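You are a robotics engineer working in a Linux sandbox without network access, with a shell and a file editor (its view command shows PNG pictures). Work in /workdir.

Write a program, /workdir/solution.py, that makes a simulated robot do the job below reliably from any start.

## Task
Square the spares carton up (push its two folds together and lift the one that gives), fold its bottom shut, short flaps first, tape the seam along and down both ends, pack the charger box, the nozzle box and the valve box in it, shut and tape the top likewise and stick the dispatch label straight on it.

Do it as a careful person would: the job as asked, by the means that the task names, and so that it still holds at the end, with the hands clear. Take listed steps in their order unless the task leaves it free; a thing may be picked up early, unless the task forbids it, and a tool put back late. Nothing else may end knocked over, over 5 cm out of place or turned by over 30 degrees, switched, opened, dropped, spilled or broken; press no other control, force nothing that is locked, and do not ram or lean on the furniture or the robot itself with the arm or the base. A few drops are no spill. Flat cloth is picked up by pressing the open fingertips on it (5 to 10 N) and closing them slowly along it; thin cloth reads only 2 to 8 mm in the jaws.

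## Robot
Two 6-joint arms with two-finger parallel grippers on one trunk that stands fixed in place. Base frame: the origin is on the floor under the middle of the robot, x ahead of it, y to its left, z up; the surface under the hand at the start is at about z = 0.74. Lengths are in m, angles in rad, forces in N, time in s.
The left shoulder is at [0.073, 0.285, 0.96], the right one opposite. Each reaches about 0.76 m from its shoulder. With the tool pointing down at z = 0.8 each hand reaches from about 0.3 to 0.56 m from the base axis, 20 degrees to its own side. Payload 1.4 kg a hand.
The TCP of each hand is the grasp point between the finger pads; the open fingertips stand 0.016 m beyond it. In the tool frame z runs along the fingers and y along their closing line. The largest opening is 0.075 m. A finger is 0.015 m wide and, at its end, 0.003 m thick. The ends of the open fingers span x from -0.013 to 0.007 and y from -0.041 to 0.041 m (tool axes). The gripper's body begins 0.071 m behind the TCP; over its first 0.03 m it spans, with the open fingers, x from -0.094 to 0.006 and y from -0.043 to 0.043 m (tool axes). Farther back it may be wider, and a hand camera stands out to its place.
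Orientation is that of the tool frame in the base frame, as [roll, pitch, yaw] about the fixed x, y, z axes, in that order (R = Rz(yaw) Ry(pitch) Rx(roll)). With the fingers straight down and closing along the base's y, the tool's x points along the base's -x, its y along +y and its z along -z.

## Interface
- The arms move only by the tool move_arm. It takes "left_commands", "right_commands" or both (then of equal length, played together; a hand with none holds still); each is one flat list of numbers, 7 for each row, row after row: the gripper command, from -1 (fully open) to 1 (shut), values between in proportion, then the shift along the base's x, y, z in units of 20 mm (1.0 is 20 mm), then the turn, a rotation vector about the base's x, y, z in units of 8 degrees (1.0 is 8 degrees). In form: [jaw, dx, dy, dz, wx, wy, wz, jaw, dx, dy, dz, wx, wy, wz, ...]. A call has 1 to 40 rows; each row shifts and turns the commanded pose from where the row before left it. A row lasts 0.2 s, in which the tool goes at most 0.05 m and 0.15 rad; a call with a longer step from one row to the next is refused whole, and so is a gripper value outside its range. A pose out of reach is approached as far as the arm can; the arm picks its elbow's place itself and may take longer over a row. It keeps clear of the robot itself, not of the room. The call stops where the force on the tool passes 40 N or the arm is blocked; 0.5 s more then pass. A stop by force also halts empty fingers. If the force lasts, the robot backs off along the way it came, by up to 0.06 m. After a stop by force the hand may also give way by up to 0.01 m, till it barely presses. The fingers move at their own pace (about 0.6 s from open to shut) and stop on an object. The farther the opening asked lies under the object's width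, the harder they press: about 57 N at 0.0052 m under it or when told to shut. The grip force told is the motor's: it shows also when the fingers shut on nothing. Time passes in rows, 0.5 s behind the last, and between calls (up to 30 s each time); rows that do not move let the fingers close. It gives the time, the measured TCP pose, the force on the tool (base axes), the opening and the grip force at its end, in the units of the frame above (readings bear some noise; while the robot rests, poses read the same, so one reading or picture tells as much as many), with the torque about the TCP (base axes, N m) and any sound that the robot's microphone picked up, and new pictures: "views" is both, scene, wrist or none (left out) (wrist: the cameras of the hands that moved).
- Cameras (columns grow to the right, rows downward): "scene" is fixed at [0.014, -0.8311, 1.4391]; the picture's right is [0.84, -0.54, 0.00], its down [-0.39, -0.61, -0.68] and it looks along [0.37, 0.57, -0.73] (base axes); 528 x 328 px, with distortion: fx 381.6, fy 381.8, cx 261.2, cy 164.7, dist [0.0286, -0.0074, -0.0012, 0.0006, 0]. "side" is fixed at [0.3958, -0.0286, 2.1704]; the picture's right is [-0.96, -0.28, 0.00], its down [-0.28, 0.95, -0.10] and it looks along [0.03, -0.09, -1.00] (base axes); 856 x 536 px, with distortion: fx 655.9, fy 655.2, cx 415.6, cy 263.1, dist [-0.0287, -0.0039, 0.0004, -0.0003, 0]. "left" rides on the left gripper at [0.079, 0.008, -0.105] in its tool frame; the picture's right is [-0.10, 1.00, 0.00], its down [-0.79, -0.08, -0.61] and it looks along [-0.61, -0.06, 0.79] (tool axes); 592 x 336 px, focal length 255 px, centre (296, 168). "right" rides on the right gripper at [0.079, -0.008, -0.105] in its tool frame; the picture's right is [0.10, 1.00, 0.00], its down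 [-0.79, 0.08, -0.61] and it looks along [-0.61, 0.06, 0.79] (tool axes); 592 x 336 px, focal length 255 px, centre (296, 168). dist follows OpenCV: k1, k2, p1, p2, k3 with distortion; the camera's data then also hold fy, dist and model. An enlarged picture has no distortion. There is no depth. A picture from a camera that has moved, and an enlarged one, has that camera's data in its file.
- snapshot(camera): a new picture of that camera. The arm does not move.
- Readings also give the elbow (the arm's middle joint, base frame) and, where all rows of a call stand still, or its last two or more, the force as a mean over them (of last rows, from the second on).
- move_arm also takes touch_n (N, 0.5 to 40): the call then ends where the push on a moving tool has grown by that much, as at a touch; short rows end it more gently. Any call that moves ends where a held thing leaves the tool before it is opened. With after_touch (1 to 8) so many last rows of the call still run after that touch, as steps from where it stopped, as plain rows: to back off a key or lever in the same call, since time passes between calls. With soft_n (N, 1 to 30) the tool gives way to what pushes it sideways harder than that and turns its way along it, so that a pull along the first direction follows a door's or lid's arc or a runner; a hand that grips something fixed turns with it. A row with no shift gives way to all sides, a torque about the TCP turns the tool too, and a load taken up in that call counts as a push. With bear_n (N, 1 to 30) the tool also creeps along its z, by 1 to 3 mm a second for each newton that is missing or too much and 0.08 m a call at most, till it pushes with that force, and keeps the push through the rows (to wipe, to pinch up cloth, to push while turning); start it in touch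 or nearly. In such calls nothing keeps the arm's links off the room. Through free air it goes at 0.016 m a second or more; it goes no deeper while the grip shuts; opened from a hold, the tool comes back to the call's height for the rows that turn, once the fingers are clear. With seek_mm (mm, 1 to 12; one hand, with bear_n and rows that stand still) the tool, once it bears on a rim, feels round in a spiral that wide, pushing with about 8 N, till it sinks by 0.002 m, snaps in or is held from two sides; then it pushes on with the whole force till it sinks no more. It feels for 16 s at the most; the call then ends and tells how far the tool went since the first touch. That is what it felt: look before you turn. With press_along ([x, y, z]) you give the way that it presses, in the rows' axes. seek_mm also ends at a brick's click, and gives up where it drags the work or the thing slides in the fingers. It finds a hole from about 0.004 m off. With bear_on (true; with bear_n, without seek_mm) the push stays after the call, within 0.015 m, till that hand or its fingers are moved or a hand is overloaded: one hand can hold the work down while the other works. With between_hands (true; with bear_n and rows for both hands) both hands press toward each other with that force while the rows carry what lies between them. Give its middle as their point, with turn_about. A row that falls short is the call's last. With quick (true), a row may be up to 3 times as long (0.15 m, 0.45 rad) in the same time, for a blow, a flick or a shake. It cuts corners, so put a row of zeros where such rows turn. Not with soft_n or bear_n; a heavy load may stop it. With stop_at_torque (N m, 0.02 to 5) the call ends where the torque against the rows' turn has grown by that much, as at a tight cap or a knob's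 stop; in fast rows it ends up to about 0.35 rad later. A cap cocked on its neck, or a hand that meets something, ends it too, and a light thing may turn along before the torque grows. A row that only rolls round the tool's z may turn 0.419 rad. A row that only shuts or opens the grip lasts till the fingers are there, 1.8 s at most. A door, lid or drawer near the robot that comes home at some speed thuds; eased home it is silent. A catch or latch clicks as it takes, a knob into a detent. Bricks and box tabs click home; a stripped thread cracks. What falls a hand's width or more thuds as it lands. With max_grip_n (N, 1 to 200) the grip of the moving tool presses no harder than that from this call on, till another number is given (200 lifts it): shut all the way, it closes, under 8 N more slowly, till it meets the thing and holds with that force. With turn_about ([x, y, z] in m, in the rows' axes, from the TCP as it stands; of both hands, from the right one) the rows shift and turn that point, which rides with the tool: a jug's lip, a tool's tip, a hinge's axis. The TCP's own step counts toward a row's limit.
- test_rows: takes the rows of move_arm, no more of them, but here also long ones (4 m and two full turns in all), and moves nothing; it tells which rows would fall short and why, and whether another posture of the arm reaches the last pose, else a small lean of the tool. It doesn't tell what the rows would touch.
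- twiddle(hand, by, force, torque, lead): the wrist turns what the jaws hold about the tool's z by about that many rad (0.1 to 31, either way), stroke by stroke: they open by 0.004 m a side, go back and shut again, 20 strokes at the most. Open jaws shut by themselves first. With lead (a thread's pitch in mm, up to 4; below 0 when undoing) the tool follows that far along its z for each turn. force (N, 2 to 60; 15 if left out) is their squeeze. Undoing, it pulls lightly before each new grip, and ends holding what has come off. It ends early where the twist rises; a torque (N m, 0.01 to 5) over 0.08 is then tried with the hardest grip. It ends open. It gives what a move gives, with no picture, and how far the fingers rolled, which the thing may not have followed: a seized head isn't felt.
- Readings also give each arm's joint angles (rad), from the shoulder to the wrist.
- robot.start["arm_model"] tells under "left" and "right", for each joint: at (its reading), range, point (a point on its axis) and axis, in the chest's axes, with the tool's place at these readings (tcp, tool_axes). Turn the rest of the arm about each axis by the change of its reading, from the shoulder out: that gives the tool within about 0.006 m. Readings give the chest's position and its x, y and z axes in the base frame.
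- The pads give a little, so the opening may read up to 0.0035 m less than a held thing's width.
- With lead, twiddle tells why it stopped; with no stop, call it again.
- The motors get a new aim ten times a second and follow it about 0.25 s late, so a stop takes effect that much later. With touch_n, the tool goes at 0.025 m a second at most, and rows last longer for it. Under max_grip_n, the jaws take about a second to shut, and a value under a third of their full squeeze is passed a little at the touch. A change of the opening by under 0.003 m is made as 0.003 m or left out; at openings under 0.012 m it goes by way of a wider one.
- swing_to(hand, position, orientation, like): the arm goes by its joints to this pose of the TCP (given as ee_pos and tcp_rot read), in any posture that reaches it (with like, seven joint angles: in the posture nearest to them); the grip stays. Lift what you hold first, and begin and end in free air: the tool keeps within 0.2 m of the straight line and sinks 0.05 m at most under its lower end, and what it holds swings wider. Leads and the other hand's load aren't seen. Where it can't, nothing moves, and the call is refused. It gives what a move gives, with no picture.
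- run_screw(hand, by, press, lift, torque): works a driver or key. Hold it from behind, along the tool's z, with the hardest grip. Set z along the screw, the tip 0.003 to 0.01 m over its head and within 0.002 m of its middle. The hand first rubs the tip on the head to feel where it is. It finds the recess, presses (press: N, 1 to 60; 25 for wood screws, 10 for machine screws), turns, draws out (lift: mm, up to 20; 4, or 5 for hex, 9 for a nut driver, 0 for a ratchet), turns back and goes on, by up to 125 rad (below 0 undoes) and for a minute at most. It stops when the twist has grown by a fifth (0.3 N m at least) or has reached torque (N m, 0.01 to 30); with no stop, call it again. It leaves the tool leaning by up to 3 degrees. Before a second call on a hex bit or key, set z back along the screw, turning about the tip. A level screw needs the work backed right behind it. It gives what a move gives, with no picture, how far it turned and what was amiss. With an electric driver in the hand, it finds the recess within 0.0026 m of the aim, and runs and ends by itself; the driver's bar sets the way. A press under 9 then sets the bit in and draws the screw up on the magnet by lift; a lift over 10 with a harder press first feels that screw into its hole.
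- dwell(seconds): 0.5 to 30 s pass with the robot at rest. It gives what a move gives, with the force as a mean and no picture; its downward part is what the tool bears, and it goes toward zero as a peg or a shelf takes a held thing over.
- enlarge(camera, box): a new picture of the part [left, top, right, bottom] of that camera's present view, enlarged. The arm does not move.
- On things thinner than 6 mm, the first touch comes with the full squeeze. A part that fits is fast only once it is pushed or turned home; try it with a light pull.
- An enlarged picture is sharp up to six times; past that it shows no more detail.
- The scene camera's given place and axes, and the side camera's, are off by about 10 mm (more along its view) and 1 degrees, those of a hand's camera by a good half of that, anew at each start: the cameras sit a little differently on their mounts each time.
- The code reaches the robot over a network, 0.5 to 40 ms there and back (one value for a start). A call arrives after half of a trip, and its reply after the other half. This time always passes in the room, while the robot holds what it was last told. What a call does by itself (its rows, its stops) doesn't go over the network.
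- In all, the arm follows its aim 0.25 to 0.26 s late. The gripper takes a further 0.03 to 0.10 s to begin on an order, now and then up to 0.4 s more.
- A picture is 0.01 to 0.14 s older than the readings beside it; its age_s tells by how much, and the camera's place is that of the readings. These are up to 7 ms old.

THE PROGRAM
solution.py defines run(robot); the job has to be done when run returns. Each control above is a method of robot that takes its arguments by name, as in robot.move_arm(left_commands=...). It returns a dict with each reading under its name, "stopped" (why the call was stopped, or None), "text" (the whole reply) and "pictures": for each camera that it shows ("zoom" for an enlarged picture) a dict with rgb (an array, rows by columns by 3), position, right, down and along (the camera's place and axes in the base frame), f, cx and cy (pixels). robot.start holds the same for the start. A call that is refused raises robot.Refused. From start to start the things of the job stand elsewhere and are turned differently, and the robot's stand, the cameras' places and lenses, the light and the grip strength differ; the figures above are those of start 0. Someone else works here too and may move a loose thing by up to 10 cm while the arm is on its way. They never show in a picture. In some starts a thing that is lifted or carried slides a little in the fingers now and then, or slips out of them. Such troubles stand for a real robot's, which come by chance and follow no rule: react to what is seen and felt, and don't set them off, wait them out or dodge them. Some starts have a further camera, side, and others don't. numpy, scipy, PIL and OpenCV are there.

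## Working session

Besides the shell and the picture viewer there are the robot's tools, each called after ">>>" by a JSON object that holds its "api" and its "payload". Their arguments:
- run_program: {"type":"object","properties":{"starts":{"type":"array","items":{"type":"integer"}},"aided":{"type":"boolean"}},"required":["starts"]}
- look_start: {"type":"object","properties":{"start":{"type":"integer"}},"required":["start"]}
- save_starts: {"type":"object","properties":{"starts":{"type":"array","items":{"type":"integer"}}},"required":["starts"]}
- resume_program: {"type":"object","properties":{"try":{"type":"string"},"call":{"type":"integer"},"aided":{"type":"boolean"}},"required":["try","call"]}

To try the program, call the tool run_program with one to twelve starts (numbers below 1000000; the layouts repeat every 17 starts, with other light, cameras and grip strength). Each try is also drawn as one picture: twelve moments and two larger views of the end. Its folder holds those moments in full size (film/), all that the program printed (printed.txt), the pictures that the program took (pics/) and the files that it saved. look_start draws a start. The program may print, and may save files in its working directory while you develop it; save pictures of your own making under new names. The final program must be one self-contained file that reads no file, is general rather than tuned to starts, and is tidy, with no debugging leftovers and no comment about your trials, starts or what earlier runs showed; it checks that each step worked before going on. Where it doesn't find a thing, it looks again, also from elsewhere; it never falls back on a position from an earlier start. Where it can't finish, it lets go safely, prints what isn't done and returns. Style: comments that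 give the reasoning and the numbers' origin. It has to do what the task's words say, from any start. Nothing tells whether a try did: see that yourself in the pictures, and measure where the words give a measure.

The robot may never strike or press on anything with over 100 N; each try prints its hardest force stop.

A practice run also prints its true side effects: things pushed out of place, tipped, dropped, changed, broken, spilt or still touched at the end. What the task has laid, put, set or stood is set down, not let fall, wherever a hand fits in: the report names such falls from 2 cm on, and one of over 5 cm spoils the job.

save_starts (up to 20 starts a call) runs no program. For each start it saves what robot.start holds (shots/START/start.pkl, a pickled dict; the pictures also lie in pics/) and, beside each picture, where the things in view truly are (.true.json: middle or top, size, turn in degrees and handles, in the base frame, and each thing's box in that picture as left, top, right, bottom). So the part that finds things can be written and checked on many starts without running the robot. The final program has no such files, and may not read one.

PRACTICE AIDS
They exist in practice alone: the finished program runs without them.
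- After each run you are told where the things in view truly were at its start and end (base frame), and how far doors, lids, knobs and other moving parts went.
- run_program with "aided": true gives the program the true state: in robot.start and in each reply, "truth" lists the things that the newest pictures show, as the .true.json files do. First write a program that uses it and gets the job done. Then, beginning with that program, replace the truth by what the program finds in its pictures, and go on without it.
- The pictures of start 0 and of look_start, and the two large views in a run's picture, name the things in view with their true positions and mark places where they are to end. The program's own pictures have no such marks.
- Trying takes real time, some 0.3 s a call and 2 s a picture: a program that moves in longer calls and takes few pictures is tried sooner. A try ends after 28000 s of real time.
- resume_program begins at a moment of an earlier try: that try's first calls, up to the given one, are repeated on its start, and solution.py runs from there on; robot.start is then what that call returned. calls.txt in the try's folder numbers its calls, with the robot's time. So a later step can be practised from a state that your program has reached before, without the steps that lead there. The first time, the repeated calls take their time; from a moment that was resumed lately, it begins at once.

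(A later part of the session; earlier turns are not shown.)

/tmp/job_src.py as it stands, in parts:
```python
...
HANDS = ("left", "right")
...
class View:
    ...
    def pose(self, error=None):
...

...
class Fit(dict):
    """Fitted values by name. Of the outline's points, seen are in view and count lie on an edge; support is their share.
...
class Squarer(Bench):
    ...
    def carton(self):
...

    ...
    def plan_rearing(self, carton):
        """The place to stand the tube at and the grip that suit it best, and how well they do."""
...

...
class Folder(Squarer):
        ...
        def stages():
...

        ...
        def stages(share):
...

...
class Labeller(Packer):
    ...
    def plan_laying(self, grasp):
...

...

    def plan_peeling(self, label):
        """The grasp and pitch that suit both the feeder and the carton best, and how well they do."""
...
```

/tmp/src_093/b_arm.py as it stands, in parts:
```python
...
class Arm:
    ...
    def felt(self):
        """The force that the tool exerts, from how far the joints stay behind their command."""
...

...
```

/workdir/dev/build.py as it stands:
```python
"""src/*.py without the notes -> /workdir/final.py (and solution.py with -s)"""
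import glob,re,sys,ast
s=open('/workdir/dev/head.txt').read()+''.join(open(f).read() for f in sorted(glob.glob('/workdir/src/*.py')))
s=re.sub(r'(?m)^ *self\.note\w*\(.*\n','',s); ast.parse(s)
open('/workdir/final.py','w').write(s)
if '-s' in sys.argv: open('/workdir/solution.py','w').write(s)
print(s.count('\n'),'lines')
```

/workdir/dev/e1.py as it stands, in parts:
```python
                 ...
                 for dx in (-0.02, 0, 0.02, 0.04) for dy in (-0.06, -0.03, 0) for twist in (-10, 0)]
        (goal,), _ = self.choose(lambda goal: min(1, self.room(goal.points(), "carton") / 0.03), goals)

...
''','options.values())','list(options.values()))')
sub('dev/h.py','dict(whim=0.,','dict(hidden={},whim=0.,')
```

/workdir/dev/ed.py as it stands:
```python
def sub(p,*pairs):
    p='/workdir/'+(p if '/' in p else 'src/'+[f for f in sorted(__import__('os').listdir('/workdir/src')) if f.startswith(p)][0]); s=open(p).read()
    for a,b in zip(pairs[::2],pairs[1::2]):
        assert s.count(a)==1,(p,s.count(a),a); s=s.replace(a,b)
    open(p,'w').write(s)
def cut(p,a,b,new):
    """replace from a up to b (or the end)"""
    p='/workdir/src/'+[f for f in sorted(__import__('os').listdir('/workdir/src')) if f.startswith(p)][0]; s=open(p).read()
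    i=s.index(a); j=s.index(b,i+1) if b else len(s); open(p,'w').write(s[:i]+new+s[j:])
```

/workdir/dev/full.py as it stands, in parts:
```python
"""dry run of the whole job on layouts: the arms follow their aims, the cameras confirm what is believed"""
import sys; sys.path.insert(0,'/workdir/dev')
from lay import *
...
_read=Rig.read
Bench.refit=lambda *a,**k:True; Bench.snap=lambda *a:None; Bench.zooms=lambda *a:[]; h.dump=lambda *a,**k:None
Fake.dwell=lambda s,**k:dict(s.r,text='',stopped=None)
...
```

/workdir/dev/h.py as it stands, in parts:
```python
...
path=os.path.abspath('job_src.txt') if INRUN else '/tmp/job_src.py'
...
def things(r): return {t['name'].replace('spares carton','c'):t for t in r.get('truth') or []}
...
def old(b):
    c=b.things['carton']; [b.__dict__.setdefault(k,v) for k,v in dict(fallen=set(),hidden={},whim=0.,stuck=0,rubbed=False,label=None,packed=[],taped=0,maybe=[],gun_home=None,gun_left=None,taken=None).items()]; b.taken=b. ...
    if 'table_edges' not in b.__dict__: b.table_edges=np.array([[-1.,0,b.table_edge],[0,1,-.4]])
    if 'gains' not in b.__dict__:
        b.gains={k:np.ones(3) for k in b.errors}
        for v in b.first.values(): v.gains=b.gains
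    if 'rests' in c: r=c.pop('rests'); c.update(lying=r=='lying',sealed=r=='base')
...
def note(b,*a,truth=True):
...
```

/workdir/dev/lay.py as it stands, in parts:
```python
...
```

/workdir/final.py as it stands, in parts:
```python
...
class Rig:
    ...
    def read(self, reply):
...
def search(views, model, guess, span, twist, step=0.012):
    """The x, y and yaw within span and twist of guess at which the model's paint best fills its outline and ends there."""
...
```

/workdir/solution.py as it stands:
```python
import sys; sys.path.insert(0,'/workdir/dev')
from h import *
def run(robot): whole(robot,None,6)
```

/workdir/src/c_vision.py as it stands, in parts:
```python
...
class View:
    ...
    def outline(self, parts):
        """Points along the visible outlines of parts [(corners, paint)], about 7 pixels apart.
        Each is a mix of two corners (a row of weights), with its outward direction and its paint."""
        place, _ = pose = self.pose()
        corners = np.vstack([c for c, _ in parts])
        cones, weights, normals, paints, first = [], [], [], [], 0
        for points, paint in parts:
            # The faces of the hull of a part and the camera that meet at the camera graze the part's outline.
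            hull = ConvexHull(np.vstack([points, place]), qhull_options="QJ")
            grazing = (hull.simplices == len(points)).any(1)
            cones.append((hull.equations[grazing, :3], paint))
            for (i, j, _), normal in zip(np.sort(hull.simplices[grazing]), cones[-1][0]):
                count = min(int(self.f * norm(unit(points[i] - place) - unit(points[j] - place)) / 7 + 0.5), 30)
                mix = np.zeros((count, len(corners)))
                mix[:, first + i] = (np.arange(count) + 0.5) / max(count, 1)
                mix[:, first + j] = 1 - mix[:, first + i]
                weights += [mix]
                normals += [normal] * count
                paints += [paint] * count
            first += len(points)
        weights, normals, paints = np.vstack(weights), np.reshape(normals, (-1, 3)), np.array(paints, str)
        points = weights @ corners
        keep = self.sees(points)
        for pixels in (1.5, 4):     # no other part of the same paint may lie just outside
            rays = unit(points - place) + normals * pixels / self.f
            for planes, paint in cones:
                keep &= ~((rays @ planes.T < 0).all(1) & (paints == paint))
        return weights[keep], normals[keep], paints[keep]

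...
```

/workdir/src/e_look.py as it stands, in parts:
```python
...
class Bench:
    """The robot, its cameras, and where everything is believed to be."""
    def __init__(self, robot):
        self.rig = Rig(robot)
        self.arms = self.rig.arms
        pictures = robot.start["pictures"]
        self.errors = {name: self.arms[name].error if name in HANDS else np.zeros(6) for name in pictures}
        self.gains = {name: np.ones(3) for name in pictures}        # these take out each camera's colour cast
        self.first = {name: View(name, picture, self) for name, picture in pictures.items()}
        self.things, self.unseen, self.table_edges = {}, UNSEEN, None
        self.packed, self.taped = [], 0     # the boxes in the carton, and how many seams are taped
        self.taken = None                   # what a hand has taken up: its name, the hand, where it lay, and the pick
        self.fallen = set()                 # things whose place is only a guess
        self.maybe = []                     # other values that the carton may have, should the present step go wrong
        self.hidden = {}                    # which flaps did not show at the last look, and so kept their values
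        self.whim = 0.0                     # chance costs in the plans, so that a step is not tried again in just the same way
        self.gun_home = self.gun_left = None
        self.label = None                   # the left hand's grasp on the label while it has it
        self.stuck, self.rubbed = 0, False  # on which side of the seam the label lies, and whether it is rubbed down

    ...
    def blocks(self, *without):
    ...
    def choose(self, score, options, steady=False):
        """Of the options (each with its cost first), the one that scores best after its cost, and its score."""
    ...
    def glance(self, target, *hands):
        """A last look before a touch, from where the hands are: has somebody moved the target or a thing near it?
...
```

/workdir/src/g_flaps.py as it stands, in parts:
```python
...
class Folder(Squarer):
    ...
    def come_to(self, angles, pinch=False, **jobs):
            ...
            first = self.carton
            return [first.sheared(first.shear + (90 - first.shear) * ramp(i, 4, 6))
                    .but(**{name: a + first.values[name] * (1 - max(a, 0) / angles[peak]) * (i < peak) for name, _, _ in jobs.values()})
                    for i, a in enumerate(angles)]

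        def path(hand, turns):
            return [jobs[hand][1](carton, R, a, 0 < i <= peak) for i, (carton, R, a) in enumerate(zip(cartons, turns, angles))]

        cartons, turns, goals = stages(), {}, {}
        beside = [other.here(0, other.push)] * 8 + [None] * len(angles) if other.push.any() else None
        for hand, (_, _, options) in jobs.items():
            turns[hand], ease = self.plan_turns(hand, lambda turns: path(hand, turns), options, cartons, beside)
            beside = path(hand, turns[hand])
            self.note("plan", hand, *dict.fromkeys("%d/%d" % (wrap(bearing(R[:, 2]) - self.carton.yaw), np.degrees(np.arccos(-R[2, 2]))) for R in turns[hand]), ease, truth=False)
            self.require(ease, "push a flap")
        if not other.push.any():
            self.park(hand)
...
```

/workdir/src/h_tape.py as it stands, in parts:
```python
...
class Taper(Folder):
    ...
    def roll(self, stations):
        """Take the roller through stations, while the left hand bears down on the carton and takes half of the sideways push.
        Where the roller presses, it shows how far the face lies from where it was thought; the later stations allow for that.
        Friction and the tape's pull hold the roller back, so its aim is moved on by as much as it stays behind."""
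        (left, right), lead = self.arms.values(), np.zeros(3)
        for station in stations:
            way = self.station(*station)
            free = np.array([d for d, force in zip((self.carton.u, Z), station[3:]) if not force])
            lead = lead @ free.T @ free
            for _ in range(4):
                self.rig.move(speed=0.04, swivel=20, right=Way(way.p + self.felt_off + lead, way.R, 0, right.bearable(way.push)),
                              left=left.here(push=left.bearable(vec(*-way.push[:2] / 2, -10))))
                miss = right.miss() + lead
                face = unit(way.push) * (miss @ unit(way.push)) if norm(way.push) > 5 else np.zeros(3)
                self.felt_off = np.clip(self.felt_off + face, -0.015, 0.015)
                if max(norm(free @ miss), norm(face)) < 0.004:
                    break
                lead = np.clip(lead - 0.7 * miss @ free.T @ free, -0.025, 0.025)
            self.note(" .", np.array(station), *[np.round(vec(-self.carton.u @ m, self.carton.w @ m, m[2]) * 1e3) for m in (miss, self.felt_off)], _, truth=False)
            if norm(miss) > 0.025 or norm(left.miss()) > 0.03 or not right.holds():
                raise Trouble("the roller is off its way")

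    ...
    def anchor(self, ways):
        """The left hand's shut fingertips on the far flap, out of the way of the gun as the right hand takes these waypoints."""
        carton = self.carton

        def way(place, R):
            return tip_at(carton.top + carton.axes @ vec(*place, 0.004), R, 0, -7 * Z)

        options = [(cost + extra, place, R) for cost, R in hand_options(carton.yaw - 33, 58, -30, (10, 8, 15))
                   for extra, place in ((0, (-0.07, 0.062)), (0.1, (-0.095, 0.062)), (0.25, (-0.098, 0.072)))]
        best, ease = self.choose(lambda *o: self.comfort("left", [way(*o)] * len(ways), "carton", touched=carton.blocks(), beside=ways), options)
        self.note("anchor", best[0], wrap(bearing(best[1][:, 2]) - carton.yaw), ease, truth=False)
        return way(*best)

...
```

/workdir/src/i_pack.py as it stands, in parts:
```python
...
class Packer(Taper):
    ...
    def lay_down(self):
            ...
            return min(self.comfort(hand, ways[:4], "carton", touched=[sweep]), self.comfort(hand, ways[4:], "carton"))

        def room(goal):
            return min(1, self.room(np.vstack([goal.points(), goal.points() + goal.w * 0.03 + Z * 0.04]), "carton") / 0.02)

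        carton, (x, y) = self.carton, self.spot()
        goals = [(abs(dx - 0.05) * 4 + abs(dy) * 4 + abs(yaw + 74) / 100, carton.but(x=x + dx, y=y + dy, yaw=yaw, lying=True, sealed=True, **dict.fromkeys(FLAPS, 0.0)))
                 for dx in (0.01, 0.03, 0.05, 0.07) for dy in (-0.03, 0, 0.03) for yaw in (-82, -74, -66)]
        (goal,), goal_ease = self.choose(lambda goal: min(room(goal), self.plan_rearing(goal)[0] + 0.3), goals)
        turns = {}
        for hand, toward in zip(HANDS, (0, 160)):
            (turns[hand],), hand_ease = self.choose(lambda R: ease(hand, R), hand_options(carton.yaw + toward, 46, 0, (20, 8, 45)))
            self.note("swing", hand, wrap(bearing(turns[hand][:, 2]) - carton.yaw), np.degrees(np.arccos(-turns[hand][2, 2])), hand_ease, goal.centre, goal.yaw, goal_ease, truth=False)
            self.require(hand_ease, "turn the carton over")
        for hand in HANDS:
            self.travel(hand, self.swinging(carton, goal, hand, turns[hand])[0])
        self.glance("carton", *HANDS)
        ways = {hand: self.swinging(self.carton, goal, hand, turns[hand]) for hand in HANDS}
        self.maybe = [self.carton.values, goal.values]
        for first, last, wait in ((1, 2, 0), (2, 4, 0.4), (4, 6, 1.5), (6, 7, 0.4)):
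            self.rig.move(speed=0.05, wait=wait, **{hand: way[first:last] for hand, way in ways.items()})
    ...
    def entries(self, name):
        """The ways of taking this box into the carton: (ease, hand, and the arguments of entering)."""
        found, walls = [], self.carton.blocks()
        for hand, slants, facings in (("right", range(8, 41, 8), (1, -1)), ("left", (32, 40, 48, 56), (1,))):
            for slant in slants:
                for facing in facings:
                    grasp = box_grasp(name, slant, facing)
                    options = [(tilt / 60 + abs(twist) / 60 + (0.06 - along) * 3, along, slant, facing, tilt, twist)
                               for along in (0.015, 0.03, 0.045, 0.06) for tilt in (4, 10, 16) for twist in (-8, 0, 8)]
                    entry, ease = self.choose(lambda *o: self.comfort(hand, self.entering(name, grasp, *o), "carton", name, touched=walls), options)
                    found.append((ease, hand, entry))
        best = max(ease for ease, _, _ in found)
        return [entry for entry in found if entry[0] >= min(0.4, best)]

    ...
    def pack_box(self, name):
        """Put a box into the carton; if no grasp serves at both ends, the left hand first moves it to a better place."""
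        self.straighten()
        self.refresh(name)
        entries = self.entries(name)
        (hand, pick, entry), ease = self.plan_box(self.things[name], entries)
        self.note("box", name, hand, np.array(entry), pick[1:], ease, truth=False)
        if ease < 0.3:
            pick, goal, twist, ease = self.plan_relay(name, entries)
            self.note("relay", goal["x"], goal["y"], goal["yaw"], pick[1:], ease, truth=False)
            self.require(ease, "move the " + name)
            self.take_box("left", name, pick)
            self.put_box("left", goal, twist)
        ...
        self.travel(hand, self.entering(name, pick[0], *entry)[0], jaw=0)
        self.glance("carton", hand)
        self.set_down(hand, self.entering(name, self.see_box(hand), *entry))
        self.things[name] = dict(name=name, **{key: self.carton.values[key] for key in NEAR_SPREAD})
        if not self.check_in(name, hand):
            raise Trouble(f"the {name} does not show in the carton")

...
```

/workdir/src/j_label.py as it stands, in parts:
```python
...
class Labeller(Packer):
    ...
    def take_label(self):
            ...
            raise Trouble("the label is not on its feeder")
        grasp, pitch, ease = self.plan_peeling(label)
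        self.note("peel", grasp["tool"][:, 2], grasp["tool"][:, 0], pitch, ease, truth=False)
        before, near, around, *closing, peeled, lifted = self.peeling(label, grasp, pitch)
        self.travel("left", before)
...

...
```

```bash
cd /workdir; cat > /tmp/e3.py <<'E'
import sys; sys.path.insert(0,'/workdir/dev')
from ed import *
sub('i','''        found, walls = [], self.carton.blocks()
''','''        found, walls = [], self.carton.blocks()
        places = [((0.06 - along) * 3, along) for along in (0.015, 0.03, 0.045, 0.06)]
        if len(self.packed) == 2:       # it has to stay on the first box, even if it lands 25 mm off its aim
            places = [(abs(off) * 10, self.first_box + off) for off in (-0.012, 0, 0.012)]
''','''                    options = [(tilt / 60 + abs(twist) / 60 + (0.06 - along) * 3, along, slant, facing, tilt, twist)
                               for along in (0.015, 0.03, 0.045, 0.06) for tilt in (4, 10, 16) for twist in (-8, 0, 8)]
''','''                    options = [(cost + tilt / 60 + abs(twist) / 60, along, slant, facing, tilt, twist)
                               for cost, along in places for tilt in (4, 10, 16) for twist in (-8, 0, 8)]
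''','''        self.glance("carton", hand)
''','''        self.glance("carton", hand)
        if not self.packed:
            self.first_box = min(entry[0], 0.05)
''')
sub('e','''        self.taken = None                   #''','''        self.first_box = None               # how far right of the carton's middle the first box lies
        self.taken = None                   #''')
sub('dev/h.py','dict(fallen=set(),','dict(first_box=.03,fallen=set(),')
sub('dev/full.py','Bench.refit=lambda *a,**k:True;','''def _rf(s,n,*a,**k):
    s.things[n]=f=Fit(s.things[n]); f.strays=dict.fromkeys(HANDS,np.zeros(3)); return True
Bench.refit=_rf;''')
E
python /tmp/e3.py; (timeout 560 python dev/full.py 8 12 16 3 > /tmp/f1.txt 2>&1 &) ; timeout 560 python dev/full.py 15 0 7 6 2>&1 | grep -E "==|box|relay|trouble|anchor"; sleep 30; grep -E "==|box|relay|trouble|anchor" /tmp/f1.txt
```

```text
== 15 [] sim 1048 cpu 44
    box nozzle box right [ 0.045 16.     1.    16.     0.   ] (180, 12) -5.833
    relay 0.395 0.04 -10 (180, 0) 1
== 0 [] sim 1042 cpu 68
== 7 [] sim 1100 cpu 100
    box charger box left [ 0.045 48.     1.     4.    -8.   ] (0, -12) -0.721
    relay 0.29 0.215 -70 (170, 12) 0.666
    box nozzle box right [ 0.06 40.    1.   16.    8.  ] (0, 12) -4.068
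    relay 0.5 -0.03 -10 (0, 0) 1
== 6 [] sim 1108 cpu 68
    box nozzle box right [ 0.03  8.    1.   16.    0.  ] (0, 0) -0.674
    relay 0.395 0.04 -10 (180, 12) 0.377
    box valve box right [ 0.042 32.     1.     4.     0.   ] (180, 12) -3.944
    relay 0.395 0.04 -10 (180, 0) 1
== 8 [] sim 1086 cpu 88
    box valve box right [ 0.05 24.    1.    4.    0.  ] (180, 12) 0.119
    relay 0.465 -0.03 -40 (180, 0) 1
== 12 [] sim 1107 cpu 63
    box nozzle box right [ 0.06 40.    1.   16.    8.  ] (180, 12) -6.523
    relay 0.36 0.04 -10 (180, 0) 1
    box valve box right [ 0.042 24.     1.     4.     0.   ] (180, -12) 0.232
    relay 0.36 0.005 -10 (170, -12) 0.458
== 16 [] sim 1127 cpu 60
    box charger box right [0.03 8.   1.   4.   0.  ] (0, -12) -9.128
    relay 0.465 0.005 -40 (170, -12) 1
    box nozzle box right [ 0.06 40.    1.   16.    8.  ] (0, 0) -4.576
    relay 0.395 0.005 -10 (0, 0) 1
== 3 [] sim 1088 cpu 45
    box charger box right [0.03 8.   1.   4.   0.  ] (0, -12) -6.777
    relay 0.57 -0.065 -40 (180, 0) 0.645
    box valve box right [ 0.042 32.     1.     4.     0.   ] (180, -12) -6.909
    relay 0.395 0.005 -10 (0, 12) 1
```

```bash
cd /workdir; python dev/build.py; cat dev/head.txt; cat > dev/lint.py <<'E'
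import ast,re,sys
s=open('/workdir/final.py').read(); t=ast.parse(s); L=s.split('\n')
for f in ast.walk(t):
    if isinstance(f,ast.FunctionDef):
        st={};ld=set()
        for n in ast.walk(f):
            if isinstance(n,ast.Name): (ld.add(n.id) if isinstance(n.ctx,ast.Load) else st.setdefault(n.id,n.lineno))
        for a in f.args.args+f.args.kwonlyargs: st.setdefault(a.arg,f.lineno)
        for k,l in st.items():
            if k not in ld and k not in('_','self'): print('unused',f.name,k,l)
        if len(re.findall(r'\b'+f.name+r'\b',s))<2 and not f.name.startswith('__') and f.name!='run': print('unused def',f.name)
for n in t.body:
    if isinstance(n,ast.Assign):
        for x in ast.walk(n.targets[0]):
            if isinstance(x,ast.Name) and len(re.findall(r'\b'+x.id+r'\b',s))<2: print('unused const',x.id)
    if isinstance(n,(ast.Import,ast.ImportFrom)):
        for a in n.names:
            if len(re.findall(r'\b'+(a.asname or a.name)+r'\b',s))<2: print('unused import',a.name)
for a in set(re.findall(r'self\.(\w+)',s)):
    if len(re.findall(r'\b'+a+r'\b',s))<2: print('attr once',a)
print([ (i+1,l.strip()[:90]) for i,l in enumerate(L) if re.search(r'note|peek|truth|trial|start \d|layout',l)])
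print('long lines',sum(len(l)>160 for l in L),max(map(len,L)))
E
python dev/lint.py
```

```text
2917 lines
"""Square a flat carton up, shut and tape its bottom, pack three boxes, shut and tape its top, and label it.

The flat carton serves first as a target by which both arms and all cameras are calibrated. Every thing is then
found by fitting a model of its outline to the pictures. The joints are soft, so a force is made by commanding the
hand past the place where it is to stay. Each step is planned for the places as seen, takes a last look before it
touches anything, and checks its result; after a mishap the hands draw back, look again, and go on from how things stand.
"""
unused def felt
unused outline pose 679
unused stand_up ease 1711
unused come_to goals 1807
unused anchor ease 2195
unused lay_down goal_ease 2325
unused take_label ease 2594
unused stick_label ease 2651
unused stick_label rub_ease 2652
unused stick_label right 2649
[]
long lines 10 179
```

```bash
cd /workdir; grep -n "def felt" -B1 -A4 src/b_arm.py; sed -n '/def stand_up/,$p' src/f_square.py; sed -n '135,214p' src/j_label.py; sed -n '200,262p' src/g_flaps.py
```

```text
217-
218:    def felt(self):
219-        """The force that the tool exerts, from how far the joints stay behind their command."""
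220-        torque = (self.solve(*self.command)[0] - self.q - self.sag(self.q)) * STIFFNESS
221-        doubt = LAG * STIFFNESS * vec(1, 2, 2, 1, 1, 1)
222-        return np.linalg.lstsq(self.levers(self.q, self.point) / doubt[:, None], torque / doubt, rcond=None)[0]
    def stand_up(self):
        """Stand the open tube on its far end."""
        self.bring(-80, lambda carton: self.plan_rearing(carton)[0], 0.05)
        rig, left = self.rig, self.arms["left"]
        ease, goal, grip = self.plan_rearing(self.carton)
        self.note("plan", np.array(grip), ease, goal.centre)
        self.park("right")
        self.travel("left", self.rearing(self.carton, goal, *grip)[0])
        self.glance("carton", "left")
        ways = self.rearing(self.carton, goal, *grip)
        self.maybe = [self.carton.values, goal.values, dict(self.carton.values, x=goal.values["x"], y=goal.values["y"], yaw=goal.yaw)]
        rig.move(speed=0.06, left=ways[0])
        rig.trim("left")
        rig.move(speed=0.06, left=ways[1:3])
        rig.grip("left", 0)
        if not left.holds():
            raise Trouble("the flap was missed")
        rig.move(speed=0.08, swivel=23, left=ways[3:-3])
        self.note("up", left.width)
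        rig.move(speed=0.05, left=ways[-3:])
        self.things["carton"] = goal.values
        rig.grip("left", 0.045)
        rig.move(speed=0.08, left=left.here().back(0.06).shifted(Z * 0.02))
        self.see_carton()

    def rubbing(self, side, R):
        """The right hand's waypoints: down onto the label's free half, and then to and fro all over it."""
        carton = self.carton

        def way(along, across, height, force):
            return tip_at(carton.top + carton.u * along + carton.w * (side * LANE + across) + Z * height, R, 0, -Z * force)

        lanes = [way(along, across, 0.002, 4) for i, across in enumerate((0, 0.015, 0.03, -0.015, -0.03)) for along in (0.048, -0.048)[::(-1) ** i]]
        return [way(0.045, 0, 0.05, 0), way(0.035, 0, 0.012, 0), way(0.035, 0, 0.002, 5)] + lanes

    def steadying(self, side, R):
        """The left fingertips on the top, beyond the label's end."""
        return tip_at(self.carton.top + self.carton.w * side * LANE - self.carton.u * 0.1 + Z * 0.005, R, 0, -5 * Z)

    def plan_rubbing(self, side, last):
        """The right hand's axes for rubbing, while the left hand is at its last waypoint and then steadies the carton."""
        def ease(R):
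            ways = self.rubbing(side, R)
            return min(self.comfort("right", part, "carton", touched=self.carton.blocks(), beside=[other])
                       for part, other in ((ways[:3], last), (ways[3:], self.steadying(side, last.R))))

        return self.choose(ease, hand_options(self.carton.yaw + 150, 20, 0, (25, 10, 30)))

    def stick_label(self):
        rig, (left, right) = self.rig, self.arms.values()
        cargo, left.cargo = left.cargo, left.cargo[:0]      # in these plans the label is meant to touch
        (side, pitch), ease = self.plan_laying(self.label)
        (R,), rub_ease = self.plan_rubbing(side, self.laying(self.label, side, pitch)[-1])
        left.cargo = cargo
        self.note("lay", side, pitch, ease, wrap(bearing(R[:, 2]) - self.carton.yaw), np.degrees(np.arccos(-R[2, 2])), rub_ease, truth=False)
        self.travel("left", self.laying(self.label, side, pitch)[0])
        grasp = self.see_held_label()
        if not grasp:
            if self.label_on_feeder():
                self.label = None
                left.let_go()
            raise Trouble("the label is not in the fingers")
        ways, rubs = self.laying(grasp, side, pitch), self.rubbing(side, R)
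        holding_down = self.steadying(side, ways[-1].R)
        rig.move(speed=0.05, left=ways[1])
        rig.trim("left")
        left.let_go()
        self.label, self.stuck = None, side
        try:
            rig.move(speed=0.02, left=ways[2])
            rig.move(speed=0.04, left=ways[3:])
            self.travel("right", rubs[0])
            rig.move(speed=0.05, right=rubs[1:3])
        finally:        # the glue holds on the lower finger too, so that is drawn out along the label
            rig.grip("left", 0.013)
            rig.move(speed=0.03, left=left.here().shifted(-0.04 * self.carton.u))
        rig.move(speed=0.05, left=[Way(holding_down.p + Z * 0.01, holding_down.R, 0), holding_down])
        self.rub(rubs)

    def rub(self, ways):
        self.rig.move(speed=0.05, right=ways[3:])
        self.rig.move(**{hand: [arm.here(), arm.here().shifted(Z * 0.05)] for hand, arm in self.arms.items()})
        self.rubbed = True

    def rub_again(self):
        """Rub the label down, if a mishap came between laying and rubbing it."""
        self.park(*HANDS)
        steadying = self.steadying(self.stuck, pointing(self.carton.yaw, 50))
        (R,), _ = self.plan_rubbing(self.stuck, steadying)
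        ways = self.rubbing(self.stuck, R)
        self.travel("left", steadying.shifted(Z * 0.04))
        self.travel("right", ways[0])
        self.glance("carton", *HANDS)
        self.rig.move(speed=0.05, left=[steadying.shifted(Z * 0.01), steadying], right=ways[1:3])
        self.rub(ways)

    def label_angle(self):
        """How far the label on the top is turned from the seam; None if it does not show there."""
        self.park("left")
        x, y, z = self.carton.top + self.carton.w * self.stuck * LANE
        views = self.look("right", vec(x, y, z), 0.25, 2, (60, 78)) + self.zooms(vec(x, y, z), 0.2)
        self.refit("carton", views)
        label = self.see_label(views, dict(x=x, y=y, yaw=self.carton.yaw, height=z - TABLE), "carton")
        return label and wrap(label["yaw"] - self.carton.yaw, 180)
        return ways[-len(back):]

    def crease(self, hand):
        """Press a short flap far into the carton, so that it stays down: a crease keeps 0.65 of a bend beyond 15 degrees."""
        name = SHORTS[hand == "right"]
        back = self.push_short(hand, 156 + 2 * (self.carton.values[name] > 70), -0.012)
        self.rig.call("dwell", seconds=3)
        self.let_back({name: 88}, **{hand: back})

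    def long_job(self, hand):
        """The left hand works along the far flap, the right hand from in front of the near one."""
        name, yaw = LONGS[hand == "left"], self.carton.yaw
        yields = np.clip(15 + 1.2 * self.carton.values[name], 15, 75)     # a flap that was bent before is springy as far as that

        def contact(carton, R, angle, pushing):
            return on_flap(carton, name, R, 0.062 if hand == "left" else 0.066, self.arms[hand].side * 0.015,
                           np.interp(angle, (0, yields, 77, 90), (1, 3, 4, 7)) * pushing)

        return name, contact, hand_options(yaw + 8, 50, 0, (8, 7, 10)) if hand == "left" else hand_options(yaw + 125, 42)

    def fold_longs(self):
        """Fold both long flaps right down, at once so that the pushes cancel. Let go, they come half way back and keep the short flaps in."""
        left, right = self.come_to(LONG_ANGLES, **{hand: self.long_job(hand) for hand in HANDS})
        self.press(left=left[:-2], right=right[:-2])
        self.rig.call("dwell", seconds=5)       # a crease that is held takes a little more set
        self.let_back(dict.fromkeys(LONGS, 50), left=left[-2:], right=right[-2:])

    def latch(self):
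        """With boxes under it, the right short flap cannot be creased. It is held down till the far flap has come over it."""
        self.push_short("right", 92, -0.03)     # off the middle, to leave room for the far flap
        self.unpinch("left")
        self.bend("far", (60, 50))
        (ways,) = self.come_to(LONG_ANGLES, left=self.long_job("left"))
        self.press(left=ways[:7])
        self.things["carton"] = dict(self.carton.values, far=LONG_ANGLES[7])
        self.park("right")
        self.note("right off")
        self.press(left=ways[7:-2])
        self.let_back({"far": 50, "right end": 88}, left=ways[-2:])

    def shut(self):
        """Short flaps first, then the long ones, till those rest low enough for one hand to shut both."""
        def angle(name):
            return self.carton.values[name]

        self.straighten()
        if not self.carton.sealed and max(map(angle, SHORTS)) < 40:
            self.start_short()
        # Long flaps jam on a short one that stands up by over 5 degrees.
        for hand in ("left", "left", "right") if self.packed else ("right", "left") * 2:
            if angle(SHORTS[hand == "right"]) < 86.5 and angle("far") < 30:
                self.latch() if self.packed and hand == "right" else self.crease(hand)
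        if min(map(angle, SHORTS)) < 75:
            raise Trouble("a short flap did not stay down")
        if not self.carton.sealed:
            self.straighten(4.5)        # over the tall tube, the arms will pass each other closely in taping
        for name in LONGS[::-1]:
            if angle(name) < 20:
                self.bend(name, (75, 65, 55, 45))
        self.fold_longs()

    def hold_shut(self, beside):
        """The left hand's open fingertips come down astride the seam, shut both long flaps and keep them so.
```

```bash
cd /workdir; cat > /tmp/e4.py <<'E'
import sys; sys.path.insert(0,'/workdir/dev')
from ed import *
s=open('/workdir/src/b_arm.py').read(); i=s.index('    def felt(self):'); j=s.index('\n\n',s.index('np.linalg.lstsq',i))
body=s[i:j]; open('/workdir/src/b_arm.py','w').write(s[:i].rstrip('\n')+s[j:])
import textwrap
sub('dev/h.py','JLOG=[]\n',textwrap.dedent(body)+'\nArm.felt=felt\nJLOG=[]\n')
sub('c','''        place, _ = pose = self.pose()
        corners''','''        place = self.pose()[0]
        corners''')
sub('f','ease, goal, grip = self.plan_rearing(self.carton)','_, goal, grip = self.plan_rearing(self.carton)','np.array(grip), ease, goal.centre','np.array(grip), _, goal.centre')
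sub('g','cartons, turns, goals = stages(), {}, {}','cartons, turns = stages(), {}')
sub('h','best, ease = self.choose(lambda *o','best, _ = self.choose(lambda *o','carton.yaw), ease, truth','carton.yaw), _, truth')
sub('i','(goal,), goal_ease =','(goal,), _ =','goal.yaw, goal_ease,','goal.yaw, _,')
sub('j','grasp, pitch, ease = self.plan_peeling(label)','grasp, pitch, _ = self.plan_peeling(label)','pitch, ease, truth=False)\n        before','pitch, _, truth=False)\n        before',
 'rig, (left, right) = self.rig, self.arms.values()\n        cargo','rig, left = self.rig, self.arms["left"]\n        cargo','(side, pitch), ease = self.plan_laying(self.label)\n','(side, pitch), _ = self.plan_laying(self.label)\n        self.note("lay ease", _, truth=False)\n',
 '(R,), rub_ease =','(R,), _ =','side, pitch, ease, wrap','side, pitch, wrap','rub_ease, truth','_, truth')
E
python /tmp/e4.py; python dev/build.py -s; python dev/lint.py; timeout 300 python dev/full.py 1 | tail -3
```

```text
2911 lines
[]
long lines 10 179
    box valve box right [ 0.042 32.     1.     4.     0.   ] (180, -12) 0.13
    relay 0.395 0.04 -10 (180, 0) 1
    shifting -0.08 [0.423 0.    0.906] 1 1.0
```

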